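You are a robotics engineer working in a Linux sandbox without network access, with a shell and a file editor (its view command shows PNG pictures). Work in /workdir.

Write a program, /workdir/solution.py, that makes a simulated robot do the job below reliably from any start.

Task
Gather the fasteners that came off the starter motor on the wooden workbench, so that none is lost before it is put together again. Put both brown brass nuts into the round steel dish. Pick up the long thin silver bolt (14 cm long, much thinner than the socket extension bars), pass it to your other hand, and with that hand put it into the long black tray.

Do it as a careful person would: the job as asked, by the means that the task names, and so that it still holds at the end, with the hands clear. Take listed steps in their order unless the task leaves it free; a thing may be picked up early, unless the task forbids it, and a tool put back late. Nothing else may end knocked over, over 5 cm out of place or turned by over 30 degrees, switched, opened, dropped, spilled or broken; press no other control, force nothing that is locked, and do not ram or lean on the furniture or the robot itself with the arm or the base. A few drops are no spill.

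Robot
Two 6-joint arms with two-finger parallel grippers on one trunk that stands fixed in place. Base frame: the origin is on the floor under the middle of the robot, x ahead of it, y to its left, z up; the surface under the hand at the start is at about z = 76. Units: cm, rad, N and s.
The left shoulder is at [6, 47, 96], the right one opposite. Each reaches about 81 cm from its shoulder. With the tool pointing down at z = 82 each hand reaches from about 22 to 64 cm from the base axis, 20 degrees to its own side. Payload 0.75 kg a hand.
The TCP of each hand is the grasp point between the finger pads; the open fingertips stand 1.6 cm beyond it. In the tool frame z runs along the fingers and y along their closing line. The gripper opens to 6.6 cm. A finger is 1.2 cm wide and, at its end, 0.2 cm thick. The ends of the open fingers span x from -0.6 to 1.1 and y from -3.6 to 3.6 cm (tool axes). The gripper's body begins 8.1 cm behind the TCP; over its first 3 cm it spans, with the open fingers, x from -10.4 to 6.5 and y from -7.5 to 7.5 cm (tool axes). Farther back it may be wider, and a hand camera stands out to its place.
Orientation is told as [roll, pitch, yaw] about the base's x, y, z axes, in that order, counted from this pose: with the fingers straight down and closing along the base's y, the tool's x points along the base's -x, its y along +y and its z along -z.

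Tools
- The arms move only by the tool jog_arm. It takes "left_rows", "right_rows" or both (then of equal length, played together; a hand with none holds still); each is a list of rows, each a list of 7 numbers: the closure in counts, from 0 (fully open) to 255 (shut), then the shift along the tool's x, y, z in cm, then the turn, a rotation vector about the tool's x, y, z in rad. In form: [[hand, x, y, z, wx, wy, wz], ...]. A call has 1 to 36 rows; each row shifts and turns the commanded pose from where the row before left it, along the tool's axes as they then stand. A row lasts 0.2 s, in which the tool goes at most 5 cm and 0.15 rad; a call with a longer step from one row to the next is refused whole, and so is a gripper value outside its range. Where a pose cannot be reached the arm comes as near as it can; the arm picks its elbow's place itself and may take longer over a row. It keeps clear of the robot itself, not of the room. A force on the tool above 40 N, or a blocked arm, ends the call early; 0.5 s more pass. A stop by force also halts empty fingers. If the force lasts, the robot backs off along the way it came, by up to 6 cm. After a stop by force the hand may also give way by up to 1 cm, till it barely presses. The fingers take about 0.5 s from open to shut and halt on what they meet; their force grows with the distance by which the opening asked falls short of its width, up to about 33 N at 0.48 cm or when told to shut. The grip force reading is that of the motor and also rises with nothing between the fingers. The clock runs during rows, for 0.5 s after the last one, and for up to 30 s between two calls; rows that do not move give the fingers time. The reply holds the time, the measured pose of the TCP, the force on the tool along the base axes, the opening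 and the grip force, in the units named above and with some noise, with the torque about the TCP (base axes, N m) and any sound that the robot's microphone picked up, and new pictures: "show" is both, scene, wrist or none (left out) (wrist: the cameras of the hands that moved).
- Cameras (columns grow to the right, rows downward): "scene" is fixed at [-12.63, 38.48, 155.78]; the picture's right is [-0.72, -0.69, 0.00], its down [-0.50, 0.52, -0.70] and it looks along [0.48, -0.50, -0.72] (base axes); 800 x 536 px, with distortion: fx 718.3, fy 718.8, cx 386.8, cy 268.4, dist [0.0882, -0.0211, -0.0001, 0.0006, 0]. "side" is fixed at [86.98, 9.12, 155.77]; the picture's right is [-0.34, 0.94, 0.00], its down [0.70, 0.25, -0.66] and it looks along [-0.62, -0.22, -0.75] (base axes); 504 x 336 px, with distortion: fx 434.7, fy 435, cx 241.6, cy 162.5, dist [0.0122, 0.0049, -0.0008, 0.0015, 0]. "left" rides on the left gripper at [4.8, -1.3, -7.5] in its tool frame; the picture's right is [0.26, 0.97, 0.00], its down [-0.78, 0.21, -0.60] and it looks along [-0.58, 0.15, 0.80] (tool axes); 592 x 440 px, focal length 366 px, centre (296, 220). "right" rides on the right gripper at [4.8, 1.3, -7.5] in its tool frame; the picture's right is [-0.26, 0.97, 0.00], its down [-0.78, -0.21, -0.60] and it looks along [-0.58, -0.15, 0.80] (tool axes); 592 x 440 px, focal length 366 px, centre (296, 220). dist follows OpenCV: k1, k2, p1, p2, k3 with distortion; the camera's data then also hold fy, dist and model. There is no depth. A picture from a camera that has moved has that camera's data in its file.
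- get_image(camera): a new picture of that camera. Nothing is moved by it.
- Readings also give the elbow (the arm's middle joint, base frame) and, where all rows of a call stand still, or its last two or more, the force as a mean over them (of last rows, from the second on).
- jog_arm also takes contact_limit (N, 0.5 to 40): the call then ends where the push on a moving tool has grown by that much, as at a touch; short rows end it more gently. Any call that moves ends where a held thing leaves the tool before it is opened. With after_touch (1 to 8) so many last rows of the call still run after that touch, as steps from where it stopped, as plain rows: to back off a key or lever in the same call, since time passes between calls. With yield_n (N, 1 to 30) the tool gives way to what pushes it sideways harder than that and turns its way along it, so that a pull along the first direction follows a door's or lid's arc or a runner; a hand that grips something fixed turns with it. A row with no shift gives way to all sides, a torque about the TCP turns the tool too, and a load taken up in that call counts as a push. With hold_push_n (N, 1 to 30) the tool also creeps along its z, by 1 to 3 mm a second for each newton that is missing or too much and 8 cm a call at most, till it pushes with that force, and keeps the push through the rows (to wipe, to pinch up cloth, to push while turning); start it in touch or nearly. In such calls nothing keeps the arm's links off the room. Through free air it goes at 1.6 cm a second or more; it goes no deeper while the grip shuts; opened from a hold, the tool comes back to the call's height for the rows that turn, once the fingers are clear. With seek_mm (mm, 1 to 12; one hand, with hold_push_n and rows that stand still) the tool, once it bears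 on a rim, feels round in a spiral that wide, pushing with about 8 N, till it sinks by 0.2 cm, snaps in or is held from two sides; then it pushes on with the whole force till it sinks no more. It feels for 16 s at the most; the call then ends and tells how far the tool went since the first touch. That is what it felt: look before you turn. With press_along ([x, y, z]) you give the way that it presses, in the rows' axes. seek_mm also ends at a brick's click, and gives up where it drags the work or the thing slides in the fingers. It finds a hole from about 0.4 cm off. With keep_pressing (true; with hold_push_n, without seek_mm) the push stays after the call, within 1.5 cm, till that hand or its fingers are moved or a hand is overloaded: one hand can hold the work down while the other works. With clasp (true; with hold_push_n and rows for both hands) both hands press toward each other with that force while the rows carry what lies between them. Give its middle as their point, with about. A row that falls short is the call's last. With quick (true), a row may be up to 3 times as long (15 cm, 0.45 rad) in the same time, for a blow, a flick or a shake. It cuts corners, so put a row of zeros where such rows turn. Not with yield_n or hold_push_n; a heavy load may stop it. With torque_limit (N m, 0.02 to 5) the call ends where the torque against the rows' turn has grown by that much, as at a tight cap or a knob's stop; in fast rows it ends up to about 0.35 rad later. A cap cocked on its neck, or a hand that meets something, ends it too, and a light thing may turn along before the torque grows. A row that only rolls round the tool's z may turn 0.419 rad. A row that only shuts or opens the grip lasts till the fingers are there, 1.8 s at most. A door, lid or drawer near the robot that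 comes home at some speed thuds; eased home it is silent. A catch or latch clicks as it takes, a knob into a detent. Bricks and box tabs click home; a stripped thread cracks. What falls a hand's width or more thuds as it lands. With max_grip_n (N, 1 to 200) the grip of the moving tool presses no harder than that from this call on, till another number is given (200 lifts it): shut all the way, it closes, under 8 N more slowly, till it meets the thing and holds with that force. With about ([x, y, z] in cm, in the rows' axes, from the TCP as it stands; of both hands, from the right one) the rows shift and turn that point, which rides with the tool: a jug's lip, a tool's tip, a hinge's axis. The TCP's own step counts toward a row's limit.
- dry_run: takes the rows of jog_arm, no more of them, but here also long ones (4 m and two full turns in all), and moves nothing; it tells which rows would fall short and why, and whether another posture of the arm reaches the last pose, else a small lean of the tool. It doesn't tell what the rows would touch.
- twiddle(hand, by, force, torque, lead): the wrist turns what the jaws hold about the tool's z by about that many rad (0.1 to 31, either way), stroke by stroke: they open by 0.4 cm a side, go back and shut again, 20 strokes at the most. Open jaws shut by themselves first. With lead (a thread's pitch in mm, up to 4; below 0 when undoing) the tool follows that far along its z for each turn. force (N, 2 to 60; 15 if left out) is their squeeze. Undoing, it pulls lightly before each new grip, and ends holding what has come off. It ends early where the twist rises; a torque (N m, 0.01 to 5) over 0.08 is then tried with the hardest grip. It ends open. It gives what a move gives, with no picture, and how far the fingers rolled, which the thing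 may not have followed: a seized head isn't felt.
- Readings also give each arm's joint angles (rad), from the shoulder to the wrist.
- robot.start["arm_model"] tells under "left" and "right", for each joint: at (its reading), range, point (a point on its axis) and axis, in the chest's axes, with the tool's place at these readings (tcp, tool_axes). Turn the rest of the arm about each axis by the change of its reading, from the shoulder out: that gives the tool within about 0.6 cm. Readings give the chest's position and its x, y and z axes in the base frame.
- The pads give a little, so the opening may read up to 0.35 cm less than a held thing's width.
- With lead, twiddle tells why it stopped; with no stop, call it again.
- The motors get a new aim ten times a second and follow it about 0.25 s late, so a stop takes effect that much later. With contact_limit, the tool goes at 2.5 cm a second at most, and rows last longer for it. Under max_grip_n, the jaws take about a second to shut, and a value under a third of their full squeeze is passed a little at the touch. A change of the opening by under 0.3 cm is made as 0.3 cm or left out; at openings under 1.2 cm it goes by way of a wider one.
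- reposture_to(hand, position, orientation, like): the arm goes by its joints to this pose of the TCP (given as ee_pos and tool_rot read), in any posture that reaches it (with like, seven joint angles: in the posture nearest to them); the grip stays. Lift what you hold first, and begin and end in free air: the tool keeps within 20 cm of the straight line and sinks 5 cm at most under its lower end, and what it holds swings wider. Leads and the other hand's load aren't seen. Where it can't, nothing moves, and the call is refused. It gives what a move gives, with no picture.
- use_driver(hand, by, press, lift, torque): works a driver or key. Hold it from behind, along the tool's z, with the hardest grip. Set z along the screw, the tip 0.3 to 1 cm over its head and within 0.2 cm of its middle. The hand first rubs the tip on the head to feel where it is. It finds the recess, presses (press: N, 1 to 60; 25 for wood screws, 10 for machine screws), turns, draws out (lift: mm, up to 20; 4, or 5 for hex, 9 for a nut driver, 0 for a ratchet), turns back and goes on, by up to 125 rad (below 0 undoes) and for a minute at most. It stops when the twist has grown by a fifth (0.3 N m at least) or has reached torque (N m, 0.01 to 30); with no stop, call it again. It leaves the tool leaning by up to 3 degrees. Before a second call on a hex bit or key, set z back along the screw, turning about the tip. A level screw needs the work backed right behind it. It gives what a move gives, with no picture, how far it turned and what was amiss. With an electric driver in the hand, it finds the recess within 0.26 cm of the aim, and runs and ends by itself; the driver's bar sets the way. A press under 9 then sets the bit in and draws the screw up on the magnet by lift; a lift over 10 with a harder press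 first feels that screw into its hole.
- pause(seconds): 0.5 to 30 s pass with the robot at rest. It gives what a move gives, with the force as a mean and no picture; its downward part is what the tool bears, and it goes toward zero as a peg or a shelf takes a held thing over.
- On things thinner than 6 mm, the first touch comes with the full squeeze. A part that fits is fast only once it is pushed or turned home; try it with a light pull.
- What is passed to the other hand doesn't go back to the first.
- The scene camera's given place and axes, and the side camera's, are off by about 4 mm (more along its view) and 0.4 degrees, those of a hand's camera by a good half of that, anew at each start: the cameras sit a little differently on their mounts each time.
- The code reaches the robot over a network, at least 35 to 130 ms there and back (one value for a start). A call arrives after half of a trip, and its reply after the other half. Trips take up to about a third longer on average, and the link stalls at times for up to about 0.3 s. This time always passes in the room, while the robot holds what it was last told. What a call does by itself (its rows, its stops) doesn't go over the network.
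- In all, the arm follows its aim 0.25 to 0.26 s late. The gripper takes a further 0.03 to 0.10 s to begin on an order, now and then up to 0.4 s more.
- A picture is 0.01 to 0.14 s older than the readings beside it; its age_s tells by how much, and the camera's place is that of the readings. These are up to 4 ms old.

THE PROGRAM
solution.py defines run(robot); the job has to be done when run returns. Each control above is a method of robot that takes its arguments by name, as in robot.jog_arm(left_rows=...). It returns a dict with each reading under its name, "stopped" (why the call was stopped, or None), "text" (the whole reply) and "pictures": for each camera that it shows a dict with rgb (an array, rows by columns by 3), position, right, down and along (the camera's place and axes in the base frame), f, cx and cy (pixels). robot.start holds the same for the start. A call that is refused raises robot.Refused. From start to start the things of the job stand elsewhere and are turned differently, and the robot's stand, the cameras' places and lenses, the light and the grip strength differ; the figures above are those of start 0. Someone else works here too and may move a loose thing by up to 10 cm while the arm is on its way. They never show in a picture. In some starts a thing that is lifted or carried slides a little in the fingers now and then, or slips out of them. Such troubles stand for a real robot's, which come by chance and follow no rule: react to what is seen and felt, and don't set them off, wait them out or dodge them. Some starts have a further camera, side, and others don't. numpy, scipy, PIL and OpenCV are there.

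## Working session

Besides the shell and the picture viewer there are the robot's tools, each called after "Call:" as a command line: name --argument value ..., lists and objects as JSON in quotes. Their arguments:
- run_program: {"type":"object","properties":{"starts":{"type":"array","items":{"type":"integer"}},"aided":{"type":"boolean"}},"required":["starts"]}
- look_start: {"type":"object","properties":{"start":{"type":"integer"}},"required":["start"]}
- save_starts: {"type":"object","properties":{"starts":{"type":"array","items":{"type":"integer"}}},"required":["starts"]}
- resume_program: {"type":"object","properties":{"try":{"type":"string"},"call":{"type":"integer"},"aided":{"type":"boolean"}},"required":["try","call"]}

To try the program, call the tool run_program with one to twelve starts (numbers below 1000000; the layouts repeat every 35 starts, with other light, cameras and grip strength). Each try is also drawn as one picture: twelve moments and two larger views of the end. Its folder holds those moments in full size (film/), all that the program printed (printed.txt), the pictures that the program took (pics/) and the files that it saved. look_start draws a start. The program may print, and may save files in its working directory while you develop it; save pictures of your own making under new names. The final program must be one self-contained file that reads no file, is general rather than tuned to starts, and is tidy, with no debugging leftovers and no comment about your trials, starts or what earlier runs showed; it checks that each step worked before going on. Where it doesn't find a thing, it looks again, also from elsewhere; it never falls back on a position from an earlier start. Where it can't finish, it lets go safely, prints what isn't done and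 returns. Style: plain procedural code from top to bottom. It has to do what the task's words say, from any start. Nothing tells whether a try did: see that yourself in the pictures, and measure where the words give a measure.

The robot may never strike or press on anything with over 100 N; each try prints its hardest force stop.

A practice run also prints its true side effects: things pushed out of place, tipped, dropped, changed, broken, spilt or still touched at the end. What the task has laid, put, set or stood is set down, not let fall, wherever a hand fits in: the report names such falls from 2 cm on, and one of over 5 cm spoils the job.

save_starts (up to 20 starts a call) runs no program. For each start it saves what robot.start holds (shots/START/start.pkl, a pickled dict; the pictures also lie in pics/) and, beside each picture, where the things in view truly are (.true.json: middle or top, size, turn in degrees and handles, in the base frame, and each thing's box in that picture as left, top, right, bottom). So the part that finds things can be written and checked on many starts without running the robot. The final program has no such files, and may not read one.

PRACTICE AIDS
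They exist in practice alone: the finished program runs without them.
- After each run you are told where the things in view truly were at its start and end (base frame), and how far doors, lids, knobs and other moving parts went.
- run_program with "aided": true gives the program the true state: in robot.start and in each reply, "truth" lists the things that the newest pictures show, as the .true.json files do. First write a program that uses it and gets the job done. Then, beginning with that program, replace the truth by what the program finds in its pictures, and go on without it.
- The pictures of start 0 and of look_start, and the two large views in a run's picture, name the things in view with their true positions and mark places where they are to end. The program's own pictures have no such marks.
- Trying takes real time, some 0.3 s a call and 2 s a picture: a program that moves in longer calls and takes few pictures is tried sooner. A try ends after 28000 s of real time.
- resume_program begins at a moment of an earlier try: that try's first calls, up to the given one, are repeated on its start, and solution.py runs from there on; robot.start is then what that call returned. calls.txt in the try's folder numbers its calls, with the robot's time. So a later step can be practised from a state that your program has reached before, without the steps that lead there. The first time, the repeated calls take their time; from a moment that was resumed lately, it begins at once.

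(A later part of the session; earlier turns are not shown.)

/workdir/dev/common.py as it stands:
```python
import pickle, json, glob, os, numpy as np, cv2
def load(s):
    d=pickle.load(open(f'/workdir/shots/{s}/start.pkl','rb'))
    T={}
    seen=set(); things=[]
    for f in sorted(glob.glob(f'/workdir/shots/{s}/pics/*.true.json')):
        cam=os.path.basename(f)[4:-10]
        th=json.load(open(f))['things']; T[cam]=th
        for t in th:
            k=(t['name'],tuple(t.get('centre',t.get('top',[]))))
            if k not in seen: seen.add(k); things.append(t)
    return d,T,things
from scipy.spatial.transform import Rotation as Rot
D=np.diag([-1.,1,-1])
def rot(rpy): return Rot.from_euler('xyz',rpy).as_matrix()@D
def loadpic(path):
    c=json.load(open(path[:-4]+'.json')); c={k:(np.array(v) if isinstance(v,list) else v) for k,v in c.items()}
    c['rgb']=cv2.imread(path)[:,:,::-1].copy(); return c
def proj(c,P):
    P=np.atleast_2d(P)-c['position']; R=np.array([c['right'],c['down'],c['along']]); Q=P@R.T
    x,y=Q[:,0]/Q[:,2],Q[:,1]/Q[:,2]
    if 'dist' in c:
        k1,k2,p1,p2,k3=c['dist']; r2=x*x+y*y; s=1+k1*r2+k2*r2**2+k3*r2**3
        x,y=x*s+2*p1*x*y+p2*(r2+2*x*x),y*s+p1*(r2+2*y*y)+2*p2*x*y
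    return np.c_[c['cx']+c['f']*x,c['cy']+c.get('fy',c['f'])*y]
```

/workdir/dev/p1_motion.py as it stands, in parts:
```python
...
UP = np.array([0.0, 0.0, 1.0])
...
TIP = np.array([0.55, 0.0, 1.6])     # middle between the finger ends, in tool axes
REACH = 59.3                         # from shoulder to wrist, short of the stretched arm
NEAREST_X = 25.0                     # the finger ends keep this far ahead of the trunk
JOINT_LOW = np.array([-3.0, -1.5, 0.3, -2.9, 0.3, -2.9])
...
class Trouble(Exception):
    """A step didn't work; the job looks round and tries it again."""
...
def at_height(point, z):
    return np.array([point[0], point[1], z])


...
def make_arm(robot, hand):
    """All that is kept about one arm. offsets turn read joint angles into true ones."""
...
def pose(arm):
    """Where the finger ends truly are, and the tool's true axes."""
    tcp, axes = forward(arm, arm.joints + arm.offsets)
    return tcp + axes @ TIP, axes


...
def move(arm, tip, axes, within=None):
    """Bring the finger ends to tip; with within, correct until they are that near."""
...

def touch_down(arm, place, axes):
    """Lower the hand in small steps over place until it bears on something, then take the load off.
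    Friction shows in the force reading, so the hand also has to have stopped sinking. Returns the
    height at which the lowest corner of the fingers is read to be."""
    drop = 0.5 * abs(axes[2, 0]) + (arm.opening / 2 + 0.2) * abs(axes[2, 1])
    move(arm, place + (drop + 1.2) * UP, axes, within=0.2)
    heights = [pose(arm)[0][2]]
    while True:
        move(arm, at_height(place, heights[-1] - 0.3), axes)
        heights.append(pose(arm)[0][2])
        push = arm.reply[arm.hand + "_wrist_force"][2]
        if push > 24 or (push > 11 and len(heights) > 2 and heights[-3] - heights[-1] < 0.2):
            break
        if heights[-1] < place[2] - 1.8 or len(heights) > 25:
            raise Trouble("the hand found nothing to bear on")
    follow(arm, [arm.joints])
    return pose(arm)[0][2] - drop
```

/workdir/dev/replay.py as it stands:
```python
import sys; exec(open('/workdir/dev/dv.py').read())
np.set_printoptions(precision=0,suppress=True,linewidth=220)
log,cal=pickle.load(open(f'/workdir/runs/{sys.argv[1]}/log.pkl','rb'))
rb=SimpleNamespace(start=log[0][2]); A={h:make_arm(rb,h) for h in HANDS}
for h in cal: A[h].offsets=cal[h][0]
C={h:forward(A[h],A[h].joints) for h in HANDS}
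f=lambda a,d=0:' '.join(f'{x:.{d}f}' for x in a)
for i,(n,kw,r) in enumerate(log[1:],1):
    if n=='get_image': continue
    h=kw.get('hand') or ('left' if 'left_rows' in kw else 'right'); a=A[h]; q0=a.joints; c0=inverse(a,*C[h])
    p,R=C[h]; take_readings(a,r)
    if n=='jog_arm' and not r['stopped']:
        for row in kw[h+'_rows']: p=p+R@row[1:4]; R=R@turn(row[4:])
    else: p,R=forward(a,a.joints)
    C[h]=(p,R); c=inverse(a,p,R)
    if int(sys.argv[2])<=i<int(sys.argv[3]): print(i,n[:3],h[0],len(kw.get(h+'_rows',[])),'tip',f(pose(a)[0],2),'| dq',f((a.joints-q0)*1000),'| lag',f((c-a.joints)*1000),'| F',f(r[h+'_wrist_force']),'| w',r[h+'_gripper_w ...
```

```bash
cd /workdir && cat dev/dv.py dev/t3.py; grep -h -E "touch|grip|bolt \[|place " runs/010_*/out.txt | cut -c1-200; python - <<'E'
exec(open('/workdir/dev/dv.py').read())
log,cal=pickle.load(open('/workdir/runs/010_start24/log.pkl','rb'))
a=make_arm(SimpleNamespace(start=log[0][2]),'left'); print(a.links,a.shoulder)
u,f,h=a.links
for L in (59.3,58.5,57.5,56.5,55,53,50):
    b=np.arccos((L*L-u*u-f*f)/(2*u*f)); print(L,b,u*f*np.sin(b)/L)
E
```

```text
import sys,pickle; sys.path.insert(0,'/workdir/dev')
from common import load
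for f in('p1_motion','p2_vision','p2b_find','p3_job'):
    try: exec(compile(open(f'/workdir/dev/{f}.py').read(),f,'exec'))
    except FileNotFoundError: pass
np.set_printoptions(precision=2,suppress=True,linewidth=220)
def loadrun(run):
    log=pickle.load(open(f'/workdir/runs/{run}/log.pkl','rb'))
    rb=SimpleNamespace(start=log[0][2]); A={h:make_arm(rb,h) for h in HANDS}; V=[]
    for i,(n,kw,r) in enumerate(log[1:],1):
        for h,p in r.get('pictures',{}).items():
            if h in A: take_readings(A[h],r); v=make_view(p,A[h]); v.rgb=p['rgb']; v.call=i; V.append(v)
    return log,A,V
def truth(s):
    d,T,th=load(s%35); g=lambda n:[t for t in th if t['name']==n]
    tr=g('black tray') or [dict(top=[41.2,-41.4,76.4],yaw=-177.)]
    return SimpleNamespace(nuts=[np.array(t['centre']) for t in g('terminal nut')],nutyaw=[t['yaw'] for t in g('terminal nut')],bolt=np.array(g('5 mm through bolt')[0]['centre']),dish=np.array(g('steel parts dish')[0]['centre']),tray=np.array(tr[0]['top']),trayyaw=tr[0]['yaw'])
def grid(ims,n,path='/workdir/dev/a.png',scale=1):
    ims=[cv2.resize(i,None,fx=scale,fy=scale,interpolation=cv2.INTER_AREA) if scale!=1 else i for i in ims]
    ims=ims+[np.zeros_like(ims[0])]*(-len(ims)%n)
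    cv2.imwrite(path,np.vstack([np.hstack(ims[i:i+n]) for i in range(0,len(ims),n)]))
def u8(a,lo,hi): return cv2.cvtColor(np.uint8(np.clip((a-lo)/(hi-lo),0,1)*255),cv2.COLOR_GRAY2BGR)
import glob
note=lambda *a:None
def loadtry(run):
    """views of a full try, keyed by picture number, with the try's calibration"""
    log,cal=pickle.load(open(f'/workdir/runs/{run}/log.pkl','rb'))
    rb=SimpleNamespace(start=log[0][2]); A={h:make_arm(rb,h) for h in HANDS}; V={}
    for h in cal: A[h].offsets,A[h].camera_place=cal[h]
    files=[f for f in sorted(glob.glob(f'/workdir/runs/{run}/pics/*.png'),key=lambda f:int(f.split('/')[-1].split('_')[0])) if '/000_' not in f]
    for i,(n,kw,r) in enumerate(log[1:],1):
        for h,p in r.get('pictures',{}).items():
            f=files.pop(0); p['rgb']=cv2.imread(f)[:,:,::-1].copy()
            if h in A: take_readings(A[h],r)
            v=make_view(p,A.get(h)); v.rgb=p['rgb']; v.call=i; V[int(f.split('/')[-1].split('_')[0])]=v
    return log,A,V
def vessel(D,x,y,yaw=0.): return SimpleNamespace(**D,place=np.array([x,y,76.]),yaw=yaw)
exec(open('/workdir/dev/dv.py').read())
import time
note=lambda *a:None
ims=[]
for s in (11,13,15,24,47,61):
    log,A,V=loadrun(f'007_start{s}'); T=truth(s); t=time.time()
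    job=SimpleNamespace(arms=list(A.values()),dish=SimpleNamespace(**DISH, place=None, yaw=0.0),tray=SimpleNamespace(**TRAY, place=None, yaw=0.0),nuts_done=[])
    for a in job.arms: fit_camera_mount(a,[v for v in V if v.arm is a])
    calibrate(job.arms,job.dish,V); take_stock(job,V)
    print(s,round(time.time()-t,1),job.dish.place,job.tray.place,np.degrees(job.tray.yaw).round(),job.nuts,job.bolt.ravel())
    for a in job.arms:
        t=time.time()
        f=lambda p:(round(float(p.cost),1),np.degrees([p.yaw,p.pitch,np.arcsin(p.axes[2,1])]).round().tolist()) if p.cost<np.inf else None
        print('  ',a.hand,[f(plan_hand(job,a,[n-0.3*UP],any_yaw(),3.0)) for n in job.nuts],'dish',f(plan_hand(job,a,dish_spots(job),any_yaw(),2.6)),end=' ')
        try: p=plan_bolt_grip(job,a,(-4,4)); print('bolt',f(p),p.tip,round(time.time()-t,1))
        except Trouble as e: print(e)
    cells=np.indices(job.clutter.shape).transpose(1,2,0).reshape(-1,2)*0.5+[AREA[0],AREA[2]]
    ims.append(cv2.resize(u8(obstacle_tops(job,cells).reshape(job.clutter.shape),74,87)[::-1,::-1],None,fx=2,fy=2,interpolation=0))
grid(ims,3)
for h in HANDS:
    for L in (LOOKOUTS,MORE_LOOKOUTS): print([reaches(A[h],np.array(t[:3],float),tool_axes(*np.radians(t[3:]))) for t in L[h]])
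20 survey dish [44.53 -17.13 76.00] tray [35.87 -50.33 76.00] 2.47 nuts [[43.53 -0.45 76.30] [31.40 -10.35 76.30]] in [] bolt [[32.75 -6.21 76.30] [46.75 -6.47 76.30]] False
33 touch 76.09 off [0.01 0.36 -0.30]
34 grip 1.22
37 place 0.00 [46.90 -18.67 77.40] [15.00 0.00]
88 survey dish [44.10 -16.87 76.00] tray [36.00 -50.37 76.00] 2.47 nuts [[43.52 -0.46 76.30] [47.80 -21.32 76.30]] in [] bolt [[32.75 -6.17 76.30] [46.75 -6.46 76.30]] False
128 survey dish [44.13 -16.87 76.00] tray [36.00 -50.33 76.00] 2.48 nuts [[43.53 -0.42 76.30] [47.79 -21.08 76.30]] in [] bolt [[32.80 -6.17 76.30] [46.80 -6.42 76.30]] False
166 survey dish [44.13 -16.87 76.00] tray [35.70 -50.60 76.00] 2.42 nuts [[43.52 -0.42 76.30] [47.83 -21.23 76.30]] in [] bolt [[32.75 -6.15 76.30] [46.75 -6.42 76.30]] False
207 survey dish [44.13 -16.87 76.00] tray [36.30 -49.83 76.00] 2.42 nuts [[43.51 -0.44 76.30] [47.85 -21.30 76.30]] in [] bolt [[32.75 -6.14 76.30] [46.75 -6.40 76.30]] False
247 survey dish [44.40 -16.90 76.00] tray [36.00 -50.40 76.00] 2.47 nuts [[43.53 -0.43 76.30]] in [[47.19 -18.91 77.70]] bolt [[32.75 -6.18 76.30] [46.75 -6.46 76.30]] False
20 survey dish [49.27 -3.10 76.00] tray [33.93 -11.93 76.00] 1.53 nuts [[41.84 19.88 76.30] [50.11 12.52 76.30]] in [] bolt [[37.35 9.21 76.30] [51.35 8.80 76.30]] False
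33 touch 76.27 off [-0.04 0.09 -0.27]
34 grip 1.21
37 place 1.12 [46.60 -1.87 77.40] [-45.00 15.00]
74 touch 76.45 off [0.07 -0.06 -0.28]
75 grip 1.21
78 place 2.79 [50.23 -1.98 77.40] [-30.00 25.00]
97 bolt [37.55 8.69 76.30 51.55 8.43 76.30] [False True] 6.20 plan 0.12 [48.55 8.49 76.00] [-1.04 0.00] 0.00
115 grip 0.00 76.53 [0.15 -0.32 0.78]
142 survey dish [49.27 -3.10 76.00] tray [34.00 -11.93 76.00] 1.53 nuts [] in [[50.12 -1.54 77.70] [46.35 -1.16 77.70]] bolt [[37.60 6.22 76.30] [51.47 8.19 76.30]] False
146 bolt [37.68 6.01 76.30 51.54 7.95 76.30] [False True] 6.05 plan 0.33 [40.65 6.43 76.00] [7.96 0.00] 0.00
155 grip 0.31 76.41 [0.10 -0.10 0.46]
168 grip 0.34
20 survey dish [36.53 -19.03 76.00] tray [40.00 -41.80 76.00] 0.04 nuts [[50.10 12.55 76.30] [39.02 20.69 76.30]] in [] bolt [[32.30 3.96 76.30] [46.30 3.74 76.30]] False
34 touch 76.28 off [-0.08 -0.07 -0.30]
35 grip 1.20
36 place 0.00 [29.00 8.00 76.00] [-30.00 0.00]
62 touch 76.32 off [0.21 -0.05 -0.26]
63 grip 1.20
66 place 0.01 [39.20 -20.53 77.40] [15.00 0.00]
93 touch 76.35 off [0.08 0.00 -0.26]
94 grip 1.20
95 place 0.00 [29.00 8.00 76.00] [-30.00 0.00]
125 touch 76.33 off [0.19 -0.11 -0.27]
126 grip 1.20
129 place 0.01 [35.10 -21.63 77.40] [15.00 0.00]
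147 bolt [46.30 3.65 76.30 32.30 3.96 76.30] [True False] 5.80 plan 0.17 [43.30 3.72 76.00] [-1.26 0.00] 0.00
161 grip 0.29 76.53 [0.21 -0.21 0.70]
174 grip 0.31
20 survey dish [36.00 -5.77 76.00] tray [40.13 -37.93 76.00] 0.52 nuts [[48.13 -2.34 76.30] [28.25 6.58 76.30]] in [] bolt [[33.85 3.68 76.30] [47.85 3.58 76.30]] False
33 touch 76.26 off [0.13 -0.06 -0.30]
34 grip 1.19
37 place 0.00 [34.03 -2.80 77.40] [-30.00 0.00]
71 touch 76.36 off [0.55 0.08 -0.33]
86 touch 76.06 off [-0.04 0.02 -0.20]
87 grip 1.23
90 place 0.00 [32.77 -6.00 77.40] [30.00 0.00]
108 bolt [47.75 4.12 76.30 33.75 4.24 76.30] [True False] 5.80 plan 0.17 [44.75 4.14 76.00] [-0.49 0.00] 0.00
122 grip 0.28 76.31 [0.09 -0.27 0.30]
137 grip 0.17
[30.58 30.   19.97] [ 6. 47. 96.]
59.3 0.41235232392584087 6.200646305715512
58.5 0.5259983849307507 7.874362678060645
57.5 0.6408177336605295 9.539518341998958
56.5 0.7384971033831372 10.931562679206717
55 0.8653999305761177 12.70063757139042
53 1.0114606920228648 14.673047275535586
50 1.200138198065126 17.10364519951741
```

```bash
cd /workdir && python - <<'E'
import re
p='dev/p1_motion.py'; s=open(p).read()
s=s.replace('''REACH = 59.3                         # from shoulder to wrist, short of the stretched arm
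''','''REACH = 58.5                         # from shoulder to wrist, short of the stretched arm
EASY_REACH = 53.0                    # beyond it, the joints' friction tells more and more at the hand
''')
old=s[s.index('def touch_down'):]
new='''def touch_down(arm, place, axes):
    """Lower the hand in small steps over place until it bears on something, and leave it resting
    there lightly. Friction shows in the force reading, so the hand also has to have stopped sinking.
    Returns the height at which the lowest corner of the fingers is read to be."""
    drop = 0.5 * abs(axes[2, 0]) + (arm.opening / 2 + 0.2) * abs(axes[2, 1])
    move(arm, place + (drop + 2.4) * UP, axes)
    heights, stops = [pose(arm)[0][2]], 0
    while stops < 2:
        try:
            move(arm, at_height(place, heights[-1] - 0.3), axes)
        except Trouble:
            if np.linalg.norm(arm.reply[arm.hand + "_wrist_force"]) < 0 or "force" not in str(arm.reply["stopped"]):
                raise
            stops += 1
        heights.append(pose(arm)[0][2])
        push = arm.reply[arm.hand + "_wrist_force"][2]
        if push > 24 or (push > 11 and len(heights) > 2 and heights[-3] - heights[-1] < 0.2):
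            break
        if heights[-1] < place[2] - 1.8 or len(heights) > 30:
            raise Trouble("the hand found nothing to bear on")
    return heights[-1] - drop
'''
open('/tmp/new_touch.txt','w').write(new)
E
python - <<'E'
import pickle
for r in ('010_start15','010_start7'):
    log,cal=pickle.load(open(f'/workdir/runs/{r}/log.pkl','rb'))
    k=0
    for i,(n,kw,o) in enumerate(log):
        if o.get('stopped'):
            k+=1
            if k<3: print(r,i,o['stopped'],'||',o['text'][:420].replace('\n',' / '))
E
python dev/replay.py 010_start7 138 175
```

```text
010_start15 61 stopped in row 1 (right hand): the force on the tool passed its limit at 40 N (the readings are from after the stop); the commanded pose is now the measured one || time_s: 81.2 / left_ee_pos: [27.07, 42.11, 102.82] / left_tool_rot: [-0.021, -0.012, -0.002] / left_wrist_force: [0.5, 0.0, 0.3] / left_ft_torque: [0.07, 0.23, -0.03] / left_gripper_width: 6.6 / left_grip_force: 0.1 / left_joint angles: [0.211, -0.48, 0.0, 2.138, 0.019, 1.47, 0.208] / left_elbow: [-2.39, 48.81, 125.4] / right_ee_pos: [43.64, 0.47, 77.97] / right_tool_rot: [-0.007, -0.108, 0.583] / right_wrist_force: [7.3, 10.1, 0.9] / right
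010_start15 101 stopped in row 1 (right hand): the force on the tool passed its limit at 40 N (the readings are from after the stop); the commanded pose is now the measured one || time_s: 137.0 / left_ee_pos: [26.82, 42.21, 102.48] / left_tool_rot: [-0.029, 0.016, 0.01] / left_wrist_force: [-1.5, -0.7, -0.5] / left_ft_torque: [0.11, 0.0, -0.02] / left_gripper_width: 6.6 / left_grip_force: 0.1 / left_joint angles: [0.195, -0.469, 0.0, 2.142, 0.033, 1.482, 0.204] / left_elbow: [-2.12, 48.6, 125.4] / right_ee_pos: [43.68, 0.43, 77.56] / right_tool_rot: [-0.01, -0.106, 0.574] / right_wrist_force: [14.3, 18.2, 1.5] / righ
010_start7 152 stopped in row 1 (right hand): the force on the tool passed its limit at 40 N (the readings are from after the stop); the commanded pose is now the measured one || time_s: 197.1 / left_ee_pos: [27.37, 41.79, 102.62] / left_tool_rot: [-0.031, 0.0, -0.014] / left_wrist_force: [-0.3, 1.0, 0.0] / left_ft_torque: [-0.1, -0.1, -0.04] / left_gripper_width: 6.58 / left_grip_force: 0.1 / left_joint angles: [0.211, -0.461, 0.0, 2.129, 0.03, 1.466, 0.194] / left_elbow: [-1.8, 48.7, 125.5] / right_ee_pos: [40.13, -37.84, 78.03] / right_tool_rot: [0.004, 0.014, 0.527] / right_wrist_force: [-0.6, -0.9, -1.3] / righ
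010_start7 164 stopped in row 1 (right hand): the force on the tool passed its limit at 40 N (the readings are from after the stop); the commanded pose is now the measured one || time_s: 210.0 / left_ee_pos: [27.37, 41.79, 102.61] / left_tool_rot: [-0.03, 0.0, -0.014] / left_wrist_force: [-0.8, 1.0, 0.0] / left_ft_torque: [-0.02, -0.04, -0.01] / left_gripper_width: 6.58 / left_grip_force: 0.1 / left_joint angles: [0.211, -0.461, 0.0, 2.129, 0.03, 1.466, 0.194] / left_elbow: [-1.8, 48.7, 125.5] / right_ee_pos: [28.97, -24.41, 77.61] / right_tool_rot: [-0.022, 0.028, 0.007] / right_wrist_force: [-4.2, -3.8, -2.0] / ri
138 jog l 4 tip 41.07 7.41 85.61 | dq 0 -8 6 -6 -1 5 | lag -2 -18 3 -0 -9 7 | F 9 -5 -7 | w 2.97 
139 jog l 4 tip 41.00 13.61 88.25 | dq 141 -126 123 108 87 1 | lag 4 -25 1 15 -2 -14 | F 13 -7 -9 | w 2.97 
140 jog l 15 tip 27.07 42.22 101.07 | dq 173 -929 150 1537 445 -990 | lag -31 -6 -2 22 12 -34 | F 12 -1 3 | w 2.97 
141 jog l 4 tip 27.03 42.21 101.09 | dq -3 -1 0 2 1 -5 | lag -29 -4 -2 20 11 -29 | F -2 2 -2 | w 6.58 
142 jog r 3 tip 36.20 7.88 87.09 | dq 1 -34 -22 -49 47 58 | lag 1 -39 -11 4 6 6 | F -1 -2 -9 | w 0.17 
143 jog r 18 tip 51.65 -32.85 87.98 | dq -627 -178 107 -641 547 -765 | lag -2 3 7 -11 -6 -3 | F -19 -6 -2 | w 0.17 
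144 jog r 1 tip 51.66 -32.88 87.99 | dq -1 -0 -0 -0 0 -1 | lag -1 3 7 -11 -6 -2 | F -18 -5 -2 | w 0.17 
145 jog r 7 tip 40.23 -38.00 86.04 | dq -42 -338 609 0 -273 -46 | lag 0 -25 9 -11 -2 3 | F 15 6 -3 | w 0.17 
146 jog r 4 tip 40.12 -38.18 79.40 | dq 0 144 64 -8 -202 -3 | lag 1 10 10 -14 -7 9 | F 4 1 6 | w 0.17 
147 jog r 1 tip 40.06 -38.16 77.69 | dq 1 39 15 -0 -60 1 | lag -0 16 5 -17 -7 14 | F 4 0 6 | w 0.17 
148 jog r 1 tip 40.13 -38.19 77.30 | dq 1 12 -2 -5 -9 11 | lag -2 15 -9 -15 -4 8 | F -9 -3 5 | w 0.17 
149 jog r 1 tip 40.20 -38.22 77.00 | dq 1 11 -6 -5 -2 2 | lag -4 13 -5 -8 -11 -1 | F -12 -4 5 | w 0.17 
150 jog r 1 tip 40.30 -38.09 76.80 | dq 0 5 1 7 -12 -15 | lag -6 13 10 -7 -15 5 | F 1 1 6 | w 0.17 
151 jog r 1 tip 40.19 -38.14 76.53 | dq -1 3 9 0 -16 4 | lag -8 17 6 -7 -8 8 | F 4 2 6 | w 0.17 
152 jog r 1 tip 40.27 -38.17 76.49 | dq -0 1 1 -3 -5 4 | lag -0 0 0 -0 -0 -0 | F -1 -1 -1 | w 0.17 STOP
153 rep r 0 tip 40.26 -38.19 76.49 | dq -0 -0 1 -0 -0 -0 | lag 0 0 0 0 -0 0 | F -0 -1 4 | w 0.21 
154 jog r 2 tip 40.23 -38.19 76.49 | dq 0 0 -1 -1 2 3 | lag -0 -0 1 1 -2 -3 | F -1 1 6 | w 0.17 
155 jog r 5 tip 39.95 -38.26 83.48 | dq 0 -164 -51 1 237 -0 | lag -1 -44 -9 0 8 -2 | F -2 0 -10 | w 0.14 
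156 jog r 1 tip 39.94 -38.24 84.58 | dq 1 -23 -12 0 35 1 | lag -1 -43 -8 0 6 -2 | F -1 -0 -10 | w 0.14 
157 jog r 9 tip 28.97 -24.37 83.93 | dq 509 -61 118 1 -50 1024 | lag 6 -7 -5 2 -4 6 | F -10 -10 1 | w 0.14 
158 jog r 3 tip 28.67 -24.21 78.75 | dq 9 124 51 0 -182 14 | lag 3 5 3 4 -10 -3 | F 2 2 6 | w 0.14 
159 jog r 1 tip 28.65 -24.01 76.95 | dq 2 52 4 8 -58 -12 | lag -2 3 7 -2 -15 2 | F 2 2 6 | w 0.14 
160 jog r 1 tip 28.79 -24.06 76.83 | dq -2 2 3 -4 -10 4 | lag -5 -27 4 -3 -9 2 | F 3 4 -4 | w 0.14 
161 jog r 1 tip 28.86 -24.12 76.88 | dq -1 -2 0 -6 1 8 | lag -7 -35 -8 1 -5 -6 | F -2 -2 -11 | w 0.14 
162 jog r 1 tip 29.11 -24.05 77.26 | dq -5 -11 -2 4 3 -13 | lag -3 -32 -9 0 -3 -1 | F -2 -1 -11 | w 0.14 
163 jog r 1 tip 28.96 -24.23 76.61 | dq 0 21 -2 -3 -4 4 | lag 0 -1 -7 2 -5 -0 | F -7 -8 4 | w 0.14 
164 jog r 1 tip 28.95 -24.16 76.06 | dq -0 17 -0 5 -17 -4 | lag 0 0 0 0 0 0 | F -4 -4 -2 | w 0.14 STOP
165 rep r 0 tip 28.92 -24.20 76.06 | dq -0 0 -1 -0 3 -0 | lag 0 -0 0 0 0 0 | F -1 -0 7 | w 0.17 
166 jog l 2 tip 27.03 42.19 101.11 | dq -1 2 -2 1 2 0 | lag -27 -6 0 19 9 -29 | F -1 1 -0 | w 6.58 
167 jog l 4 tip 27.03 42.18 101.11 | dq -0 0 -0 0 -0 -0 | lag -27 -6 0 19 9 -29 | F 0 -0 -0 | w 6.58 
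168 jog r 7 tip 28.39 -24.53 88.36 | dq 4 -303 -101 -1 421 4 | lag -5 -19 -29 0 11 -3 | F -0 -0 -11 | w 0.14 
169 jog r 10 tip 27.00 -42.18 100.72 | dq -555 -488 46 -0 422 -552 | lag 11 -21 -13 -3 3 10 | F 1 2 -11 | w 0.14 
170 jog l 5 tip 27.36 30.41 100.79 | dq -434 192 -147 2 -33 -437 | lag -33 12 -14 17 12 -32 | F -8 8 -5 | w 6.58 
171 jog l 1 tip 27.41 30.32 100.80 | dq -2 3 -3 -0 0 -2 | lag -32 9 -11 17 11 -30 | F -9 7 -6 | w 6.58 
172 jog l 6 tip 27.61 14.42 102.82 | dq -279 441 -565 -91 206 -280 | lag -17 16 -18 -4 13 -18 | F -9 13 -7 | w 6.58 
173 jog l 1 tip 27.64 14.36 102.82 | dq -0 2 -3 -0 1 -0 | lag -16 14 -15 -4 12 -18 | F -8 14 -8 | w 6.58 
174 jog l 5 tip 27.41 1.12 98.87 | dq -209 373 -450 107 -7 -375 | lag -9 15 -17 1 13 -15 | F -9 22 -9 | w 6.58 
```

```bash
cd /workdir && ls runs/010_start7; cat runs/010_start7/printed.txt | cut -c1-200; sed -n 150,156p runs/010_start7/calls.txt | cut -c1-300; python dev/replay.py 010_start15 52 63; python - <<'E'
import pickle
log,cal=pickle.load(open(f'/workdir/runs/010_start7/log.pkl','rb'))
print(log[152][1]); print(log[152][2]['text'][430:]); print(log[151][2]['time_s'],log[152][2]['time_s'])
E
```

```text
calls.txt
film
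film.png
log.pkl
out.txt
pics
printed.txt
solution.py
Starting over: stopped in row 1 (right hand): the force on the tool passed its limit at 40 N (the readings are from after the stop); the commanded pose is now the measured one
While clearing the hands: stopped in row 1 (right hand): the force on the tool passed its limit at 40 N (the readings are from after the stop); the commanded pose is now the measured one
Done: both nuts are in the dish and the bolt is in the tray.
150 195.7 s jog_arm
151 196.4 s jog_arm
152 197.1 s jog_arm
153 197.9 s reposture_to
154 198.8 s jog_arm
155 200.4 s jog_arm
156 201.2 s jog_arm
52 jog r 1 tip 46.87 -18.76 87.98 | dq 0 -0 -1 0 1 0 | lag -2 -37 -0 9 -7 -3 | F 2 2 -7 | w 6.6 
53 jog r 1 tip 46.93 -18.70 88.86 | dq 0 -10 -14 0 18 -0 | lag -2 -37 -10 8 2 -2 | F -2 -2 -10 | w 6.6 
54 jog r 6 tip 42.60 -1.59 88.35 | dq 300 338 -601 -33 190 42 | lag 1 10 -26 9 5 -2 | F -21 -28 -4 | w 6.6 
55 jog r 2 tip 42.88 -0.93 83.65 | dq -0 69 23 9 -88 -4 | lag 1 -12 40 9 -27 3 | F 4 6 6 | w 6.6 
56 jog r 1 tip 42.91 -0.91 83.55 | dq -0 3 -3 0 -0 -0 | lag 2 -15 42 9 -26 3 | F 4 6 6 | w 6.6 
57 jog r 4 tip 42.84 -0.94 83.30 | dq -0 -1 10 2 -8 1 | lag 2 -14 32 6 -18 2 | F 5 7 5 | w 2.99 
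58 jog r 1 tip 42.97 -0.71 82.07 | dq 3 3 36 -6 -55 -7 | lag 3 -15 38 10 -28 -6 | F 7 8 5 | w 2.99 
59 jog r 3 tip 43.47 0.02 76.56 | dq -1 104 -18 3 -99 -12 | lag 2 -8 9 10 -16 -2 | F -20 -25 4 | w 2.99 
60 jog r 1 tip 43.35 -0.16 76.76 | dq 0 1 -9 -0 21 -1 | lag 1 -50 33 11 -25 3 | F -11 -14 -4 | w 2.99 
61 jog r 1 tip 43.19 -0.33 76.55 | dq -1 -9 24 4 -13 2 | lag 0 0 0 -0 0 0 | F 7 10 1 | w 2.99 STOP
62 rep r 0 tip 43.12 -0.40 76.16 | dq -0 4 6 1 -7 -0 | lag 0 0 0 -0 0 0 | F 2 1 6 | w 2.99 
{'right_rows': [[255, -0.4956961464212393, -0.19529763600304523, 0.07214662036918841, 0.0017455349473805273, -0.00666986077997795, 0.004056930642229626]]}
e: [0.16, -0.3, -0.02]
right_gripper_width: 0.17
right_grip_force: 33.3
right_joint angles: [0.262, 0.391, 0.0, 2.079, 0.0, 0.688, -0.265]
right_elbow: [22.4, -42.6, 121.49]
right joints allow a turn about the tool's z of: [3.316, -2.793]
chest position: [0.0, -0.02, 96.0]
chest axes: [[1.0, 0.0, 0.0], [0.0, 1.0, 0.0], [0.0, 0.0, 1.0]]
stops so far: 1, the hardest at 40 N
stopped in row 1 (right hand): the force on the tool passed its limit at 40 N (the readings are from after the stop); the commanded pose is now the measured one
196.4 197.1
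```

```bash
cd /workdir && cp solution.py dev/solution_prev.py && cat > solution.py <<'E'
import numpy as np
def run(robot):
    h = 'left' if robot.start['left_ee_pos'][2] < robot.start['right_ee_pos'][2] else 'right'
    f = open('out.txt', 'w')
    def show(n, r): print(n, r['time_s'], r[h+'_ee_pos'], r[h+'_tool_rot'], r[h+'_wrist_force'], r[h+'_gripper_width'], r['stopped'], '|', r['text'].split('chest axes')[1].split('\n',1)[-1][:300].replace('\n',' / '), file=f, flush=True)
    show('start', robot.start)
    c = 178 if h == 'left' else 255
    J = lambda rows, **k: robot.jog_arm(**{h+'_rows': rows}, **k)
    z = lambda n, c=c: [[c,0,0,0,0,0,0]]*n
    for rep in range(3):
        show('push', J(z(16), hold_push_n=(2,5,2)[rep], press_along=[0,0,1]))
        show('push2', J(z(3), hold_push_n=(2,5,2)[rep], press_along=[0,0,1]))
        show('still', J(z(4)))
        if rep < 2:
            show('up', J([[c,0,0,-1.5,0,0,0]]*2))
    show('close', J(z(5,255), hold_push_n=2, press_along=[0,0,1]))
    show('still', J(z(3,255)))
    show('up', J([[255,0,0,-1.5,0,0,0]]*3))
E
sed -n 99,102p runs/010_start24/calls.txt
```

```text
99 126.6 s jog_arm
100 127.4 s jog_arm
101 128.6 s jog_arm
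102 129.4 s jog_arm
```

Call:
resume_program --try "010_start24" --call 100

```text
start 24: the program ran to its end; ended at 154 s after 14 calls; force stops 0; side effects: through bolt is still touched; picture: runs/011_start24/film.png
truly, at the start (base frame, cm): terminal nut middle [50.8, 12.8, 76.3], turned -22.0 degrees; steel parts dish middle [50.0, -3.0, 78.1], turned -90.0 degrees; terminal nut middle [42.5, 20.1, 76.3], turned 87.0 degrees; 5 mm through bolt middle [45.0, 9.0, 76.3], turned -90.0 degrees; black tray top [34.3, -12.2, 76.4], turned 88.0 degrees; parts tray middle [34.3, -12.2, 78.8], turned 88.0 degrees; left case latch middle [60.8, -21.7, 76.5], turned to 0.0 degrees (shut -90.0, open 0.0); swivel adapter middle [67.0, -20.6, 78.0], turned -180.0 degrees; swivel block middle [67.0, -21.5, 78.0], turned to -0.0 degrees (shut -40.0, open 40.0); swivel adapter's drive middle [67.0, -22.5, 78.0], turned to 0.0 degrees (shut -40.0, open 40.0); pinion middle [63.2, 18.9, 81.4], turned to 0.0 degrees (shut 0.0, open 360.0)
truly, at the end (base frame, cm): terminal nut middle [50.8, -1.6, 77.7], turned -30.0 degrees; steel parts dish middle [50.0, -3.0, 78.1], turned -90.0 degrees; terminal nut middle [47.0, -1.3, 77.7], turned 75.0 degrees; 5 mm through bolt middle [44.3, 9.8, 77.6], turned -91.0 degrees; black tray top [34.3, -12.2, 76.4], turned 88.0 degrees; pinion middle [63.2, 18.9, 81.4], turned to 0.0 degrees (shut 0.0, open 360.0); starter motor middle [72.7, 12.6, 79.6], turned -117.0 degrees; parts tray middle [34.3, -12.2, 78.8], turned 88.0 degrees; black hex key middle [74.0, 0.7, 76.2], turned 2.0 degrees; small hex key middle [77.5, -0.6, 76.6], turned -134.0 degrees; left case latch middle [60.8, -21.7, 76.5],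 turned to 0.0 degrees (shut -90.0, open 0.0); swivel adapter middle [67.0, -20.6, 78.0], turned -180.0 degrees; swivel block middle [67.0, -21.5, 78.0], turned to -0.0 degrees (shut -40.0, open 40.0); drive adapter middle [74.7, -16.5, 76.9], turned -112.0 degrees; swivel adapter's drive middle [67.0, -22.5, 78.0], turned to 0.0 degrees (shut -40.0, open 40.0); 8 mm deep socket middle [81.0, 28.4, 76.6], turned 43.0 degrees
truly, parts that move: left case latch turns from -90 (shut) to 0 (open) degrees: 0 at the start, 0 to 0 on the way, 0 at the end; swivel block turns from -40 (shut) to 40 (open) degrees: -0 at the start, -0 to -0 on the way, -0 at the end; swivel adapter's drive turns from -40 (shut) to 40 (open) degrees: 0 at the start, 0 to 0 on the way, 0 at the end; pinion turns from 0 (shut) to 360 (open) degrees: 0 at the start, 0 to 0 on the way, 0 at the end; right case latch turns from -90 (shut) to 0 (open) degrees: 0 at the start, 0 to 0 on the way, 0 at the end; tee bar head slides from -49 (shut) to 49 (open) mm: -0 at the start, -0 to -0 on the way, -0 at the end
```

```bash
cd /workdir && cat runs/011_start24/out.txt | cut -c1-420
```

```text
start 127.4 [49.48, 8.59, 81.87] [0.047, -0.052, -0.052] [1.8, -1.6, 4.3] 2.01 None | : [[1.0, 0.0, 0.0], [0.0, 1.0, 0.0], [0.0, 0.0, 1.0]]
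push 131.2 [49.45, 8.59, 78.54] [0.051, -0.053, -0.058] [-0.5, -0.8, 4.6] 2.01 None | : [[1.0, 0.0, 0.0], [0.0, 1.0, 0.0], [0.0, 0.0, 1.0]]
push2 132.4 [49.47, 8.57, 78.03] [0.05, -0.053, -0.059] [2.0, -2.1, 5.6] 2.01 None | : [[1.0, 0.0, 0.0], [0.0, 1.0, 0.0], [0.0, 0.0, 1.0]]
still 133.8 [49.45, 8.6, 77.97] [0.05, -0.053, -0.059] [1.1, -0.7, 3.4] 2.01 None | : [[1.0, 0.0, 0.0], [0.0, 1.0, 0.0], [0.0, 0.0, 1.0]]
up 134.8 [48.76, 9.21, 78.05] [0.082, -0.016, -0.056] [-1.2, 1.0, -7.0] 2.01 None | : [[1.0, 0.0, 0.0], [0.0, 1.0, 0.0], [0.0, 0.0, 1.0]]
push 138.7 [49.38, 8.55, 77.54] [0.05, -0.053, -0.059] [-5.4, 5.2, 10.6] 1.95 None | : [[1.0, 0.0, 0.0003], [0.0, 1.0, -0.0001], [-0.0003, 0.0001, 1.0]]
push2 139.9 [49.37, 8.56, 77.54] [0.05, -0.053, -0.059] [-5.2, 4.6, 10.6] 1.95 None | : [[1.0, 0.0, 0.0003], [0.0, 1.0, -0.0001], [-0.0003, 0.0001, 1.0]]
still 141.3 [49.37, 8.56, 77.54] [0.05, -0.053, -0.059] [-4.6, 4.2, 11.3] 1.95 None | : [[1.0, 0.0, 0.0003], [0.0, 1.0, -0.0001], [-0.0003, 0.0001, 1.0]]
up 142.3 [48.86, 9.11, 77.59] [0.077, -0.025, -0.057] [-1.0, 1.1, -5.4] 2.01 None | : [[1.0, 0.0, 0.0], [0.0, 1.0, 0.0], [0.0, 0.0, 1.0]]
push 146.1 [49.38, 8.59, 77.54] [0.051, -0.054, -0.06] [-4.9, 3.9, 10.5] 1.98 None | : [[1.0, 0.0, 0.0002], [0.0, 1.0, 0.0], [-0.0002, 0.0, 1.0]]
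push2 147.3 [49.38, 8.59, 77.54] [0.051, -0.052, -0.06] [-6.5, 5.2, 7.7] 1.98 None | : [[1.0, 0.0, 0.0002], [0.0, 1.0, 0.0], [-0.0002, 0.0, 1.0]]
still 148.7 [49.38, 8.6, 77.54] [0.051, -0.052, -0.06] [-6.1, 4.8, 7.2] 1.98 None | : [[1.0, 0.0, 0.0002], [0.0, 1.0, 0.0], [-0.0002, 0.0, 1.0]]
close 151.1 [49.45, 8.51, 77.53] [0.047, -0.052, -0.059] [-4.5, 2.8, 7.9] 0.28 None | : [[1.0, 0.0, 0.0002], [0.0, 1.0, 0.0], [-0.0002, 0.0, 1.0]]
still 152.4 [49.46, 8.51, 77.53] [0.047, -0.052, -0.059] [-4.9, 3.0, 6.8] 0.28 None | : [[1.0, 0.0, 0.0001], [0.0, 1.0, 0.0], [-0.0001, 0.0, 1.0]]
up 153.6 [48.74, 9.2, 78.61] [0.086, -0.011, -0.054] [1.9, -0.2, -8.6] 0.28 None | : [[1.0, 0.0, 0.0], [0.0, 1.0, 0.0], [0.0, 0.0, 1.0]]
```

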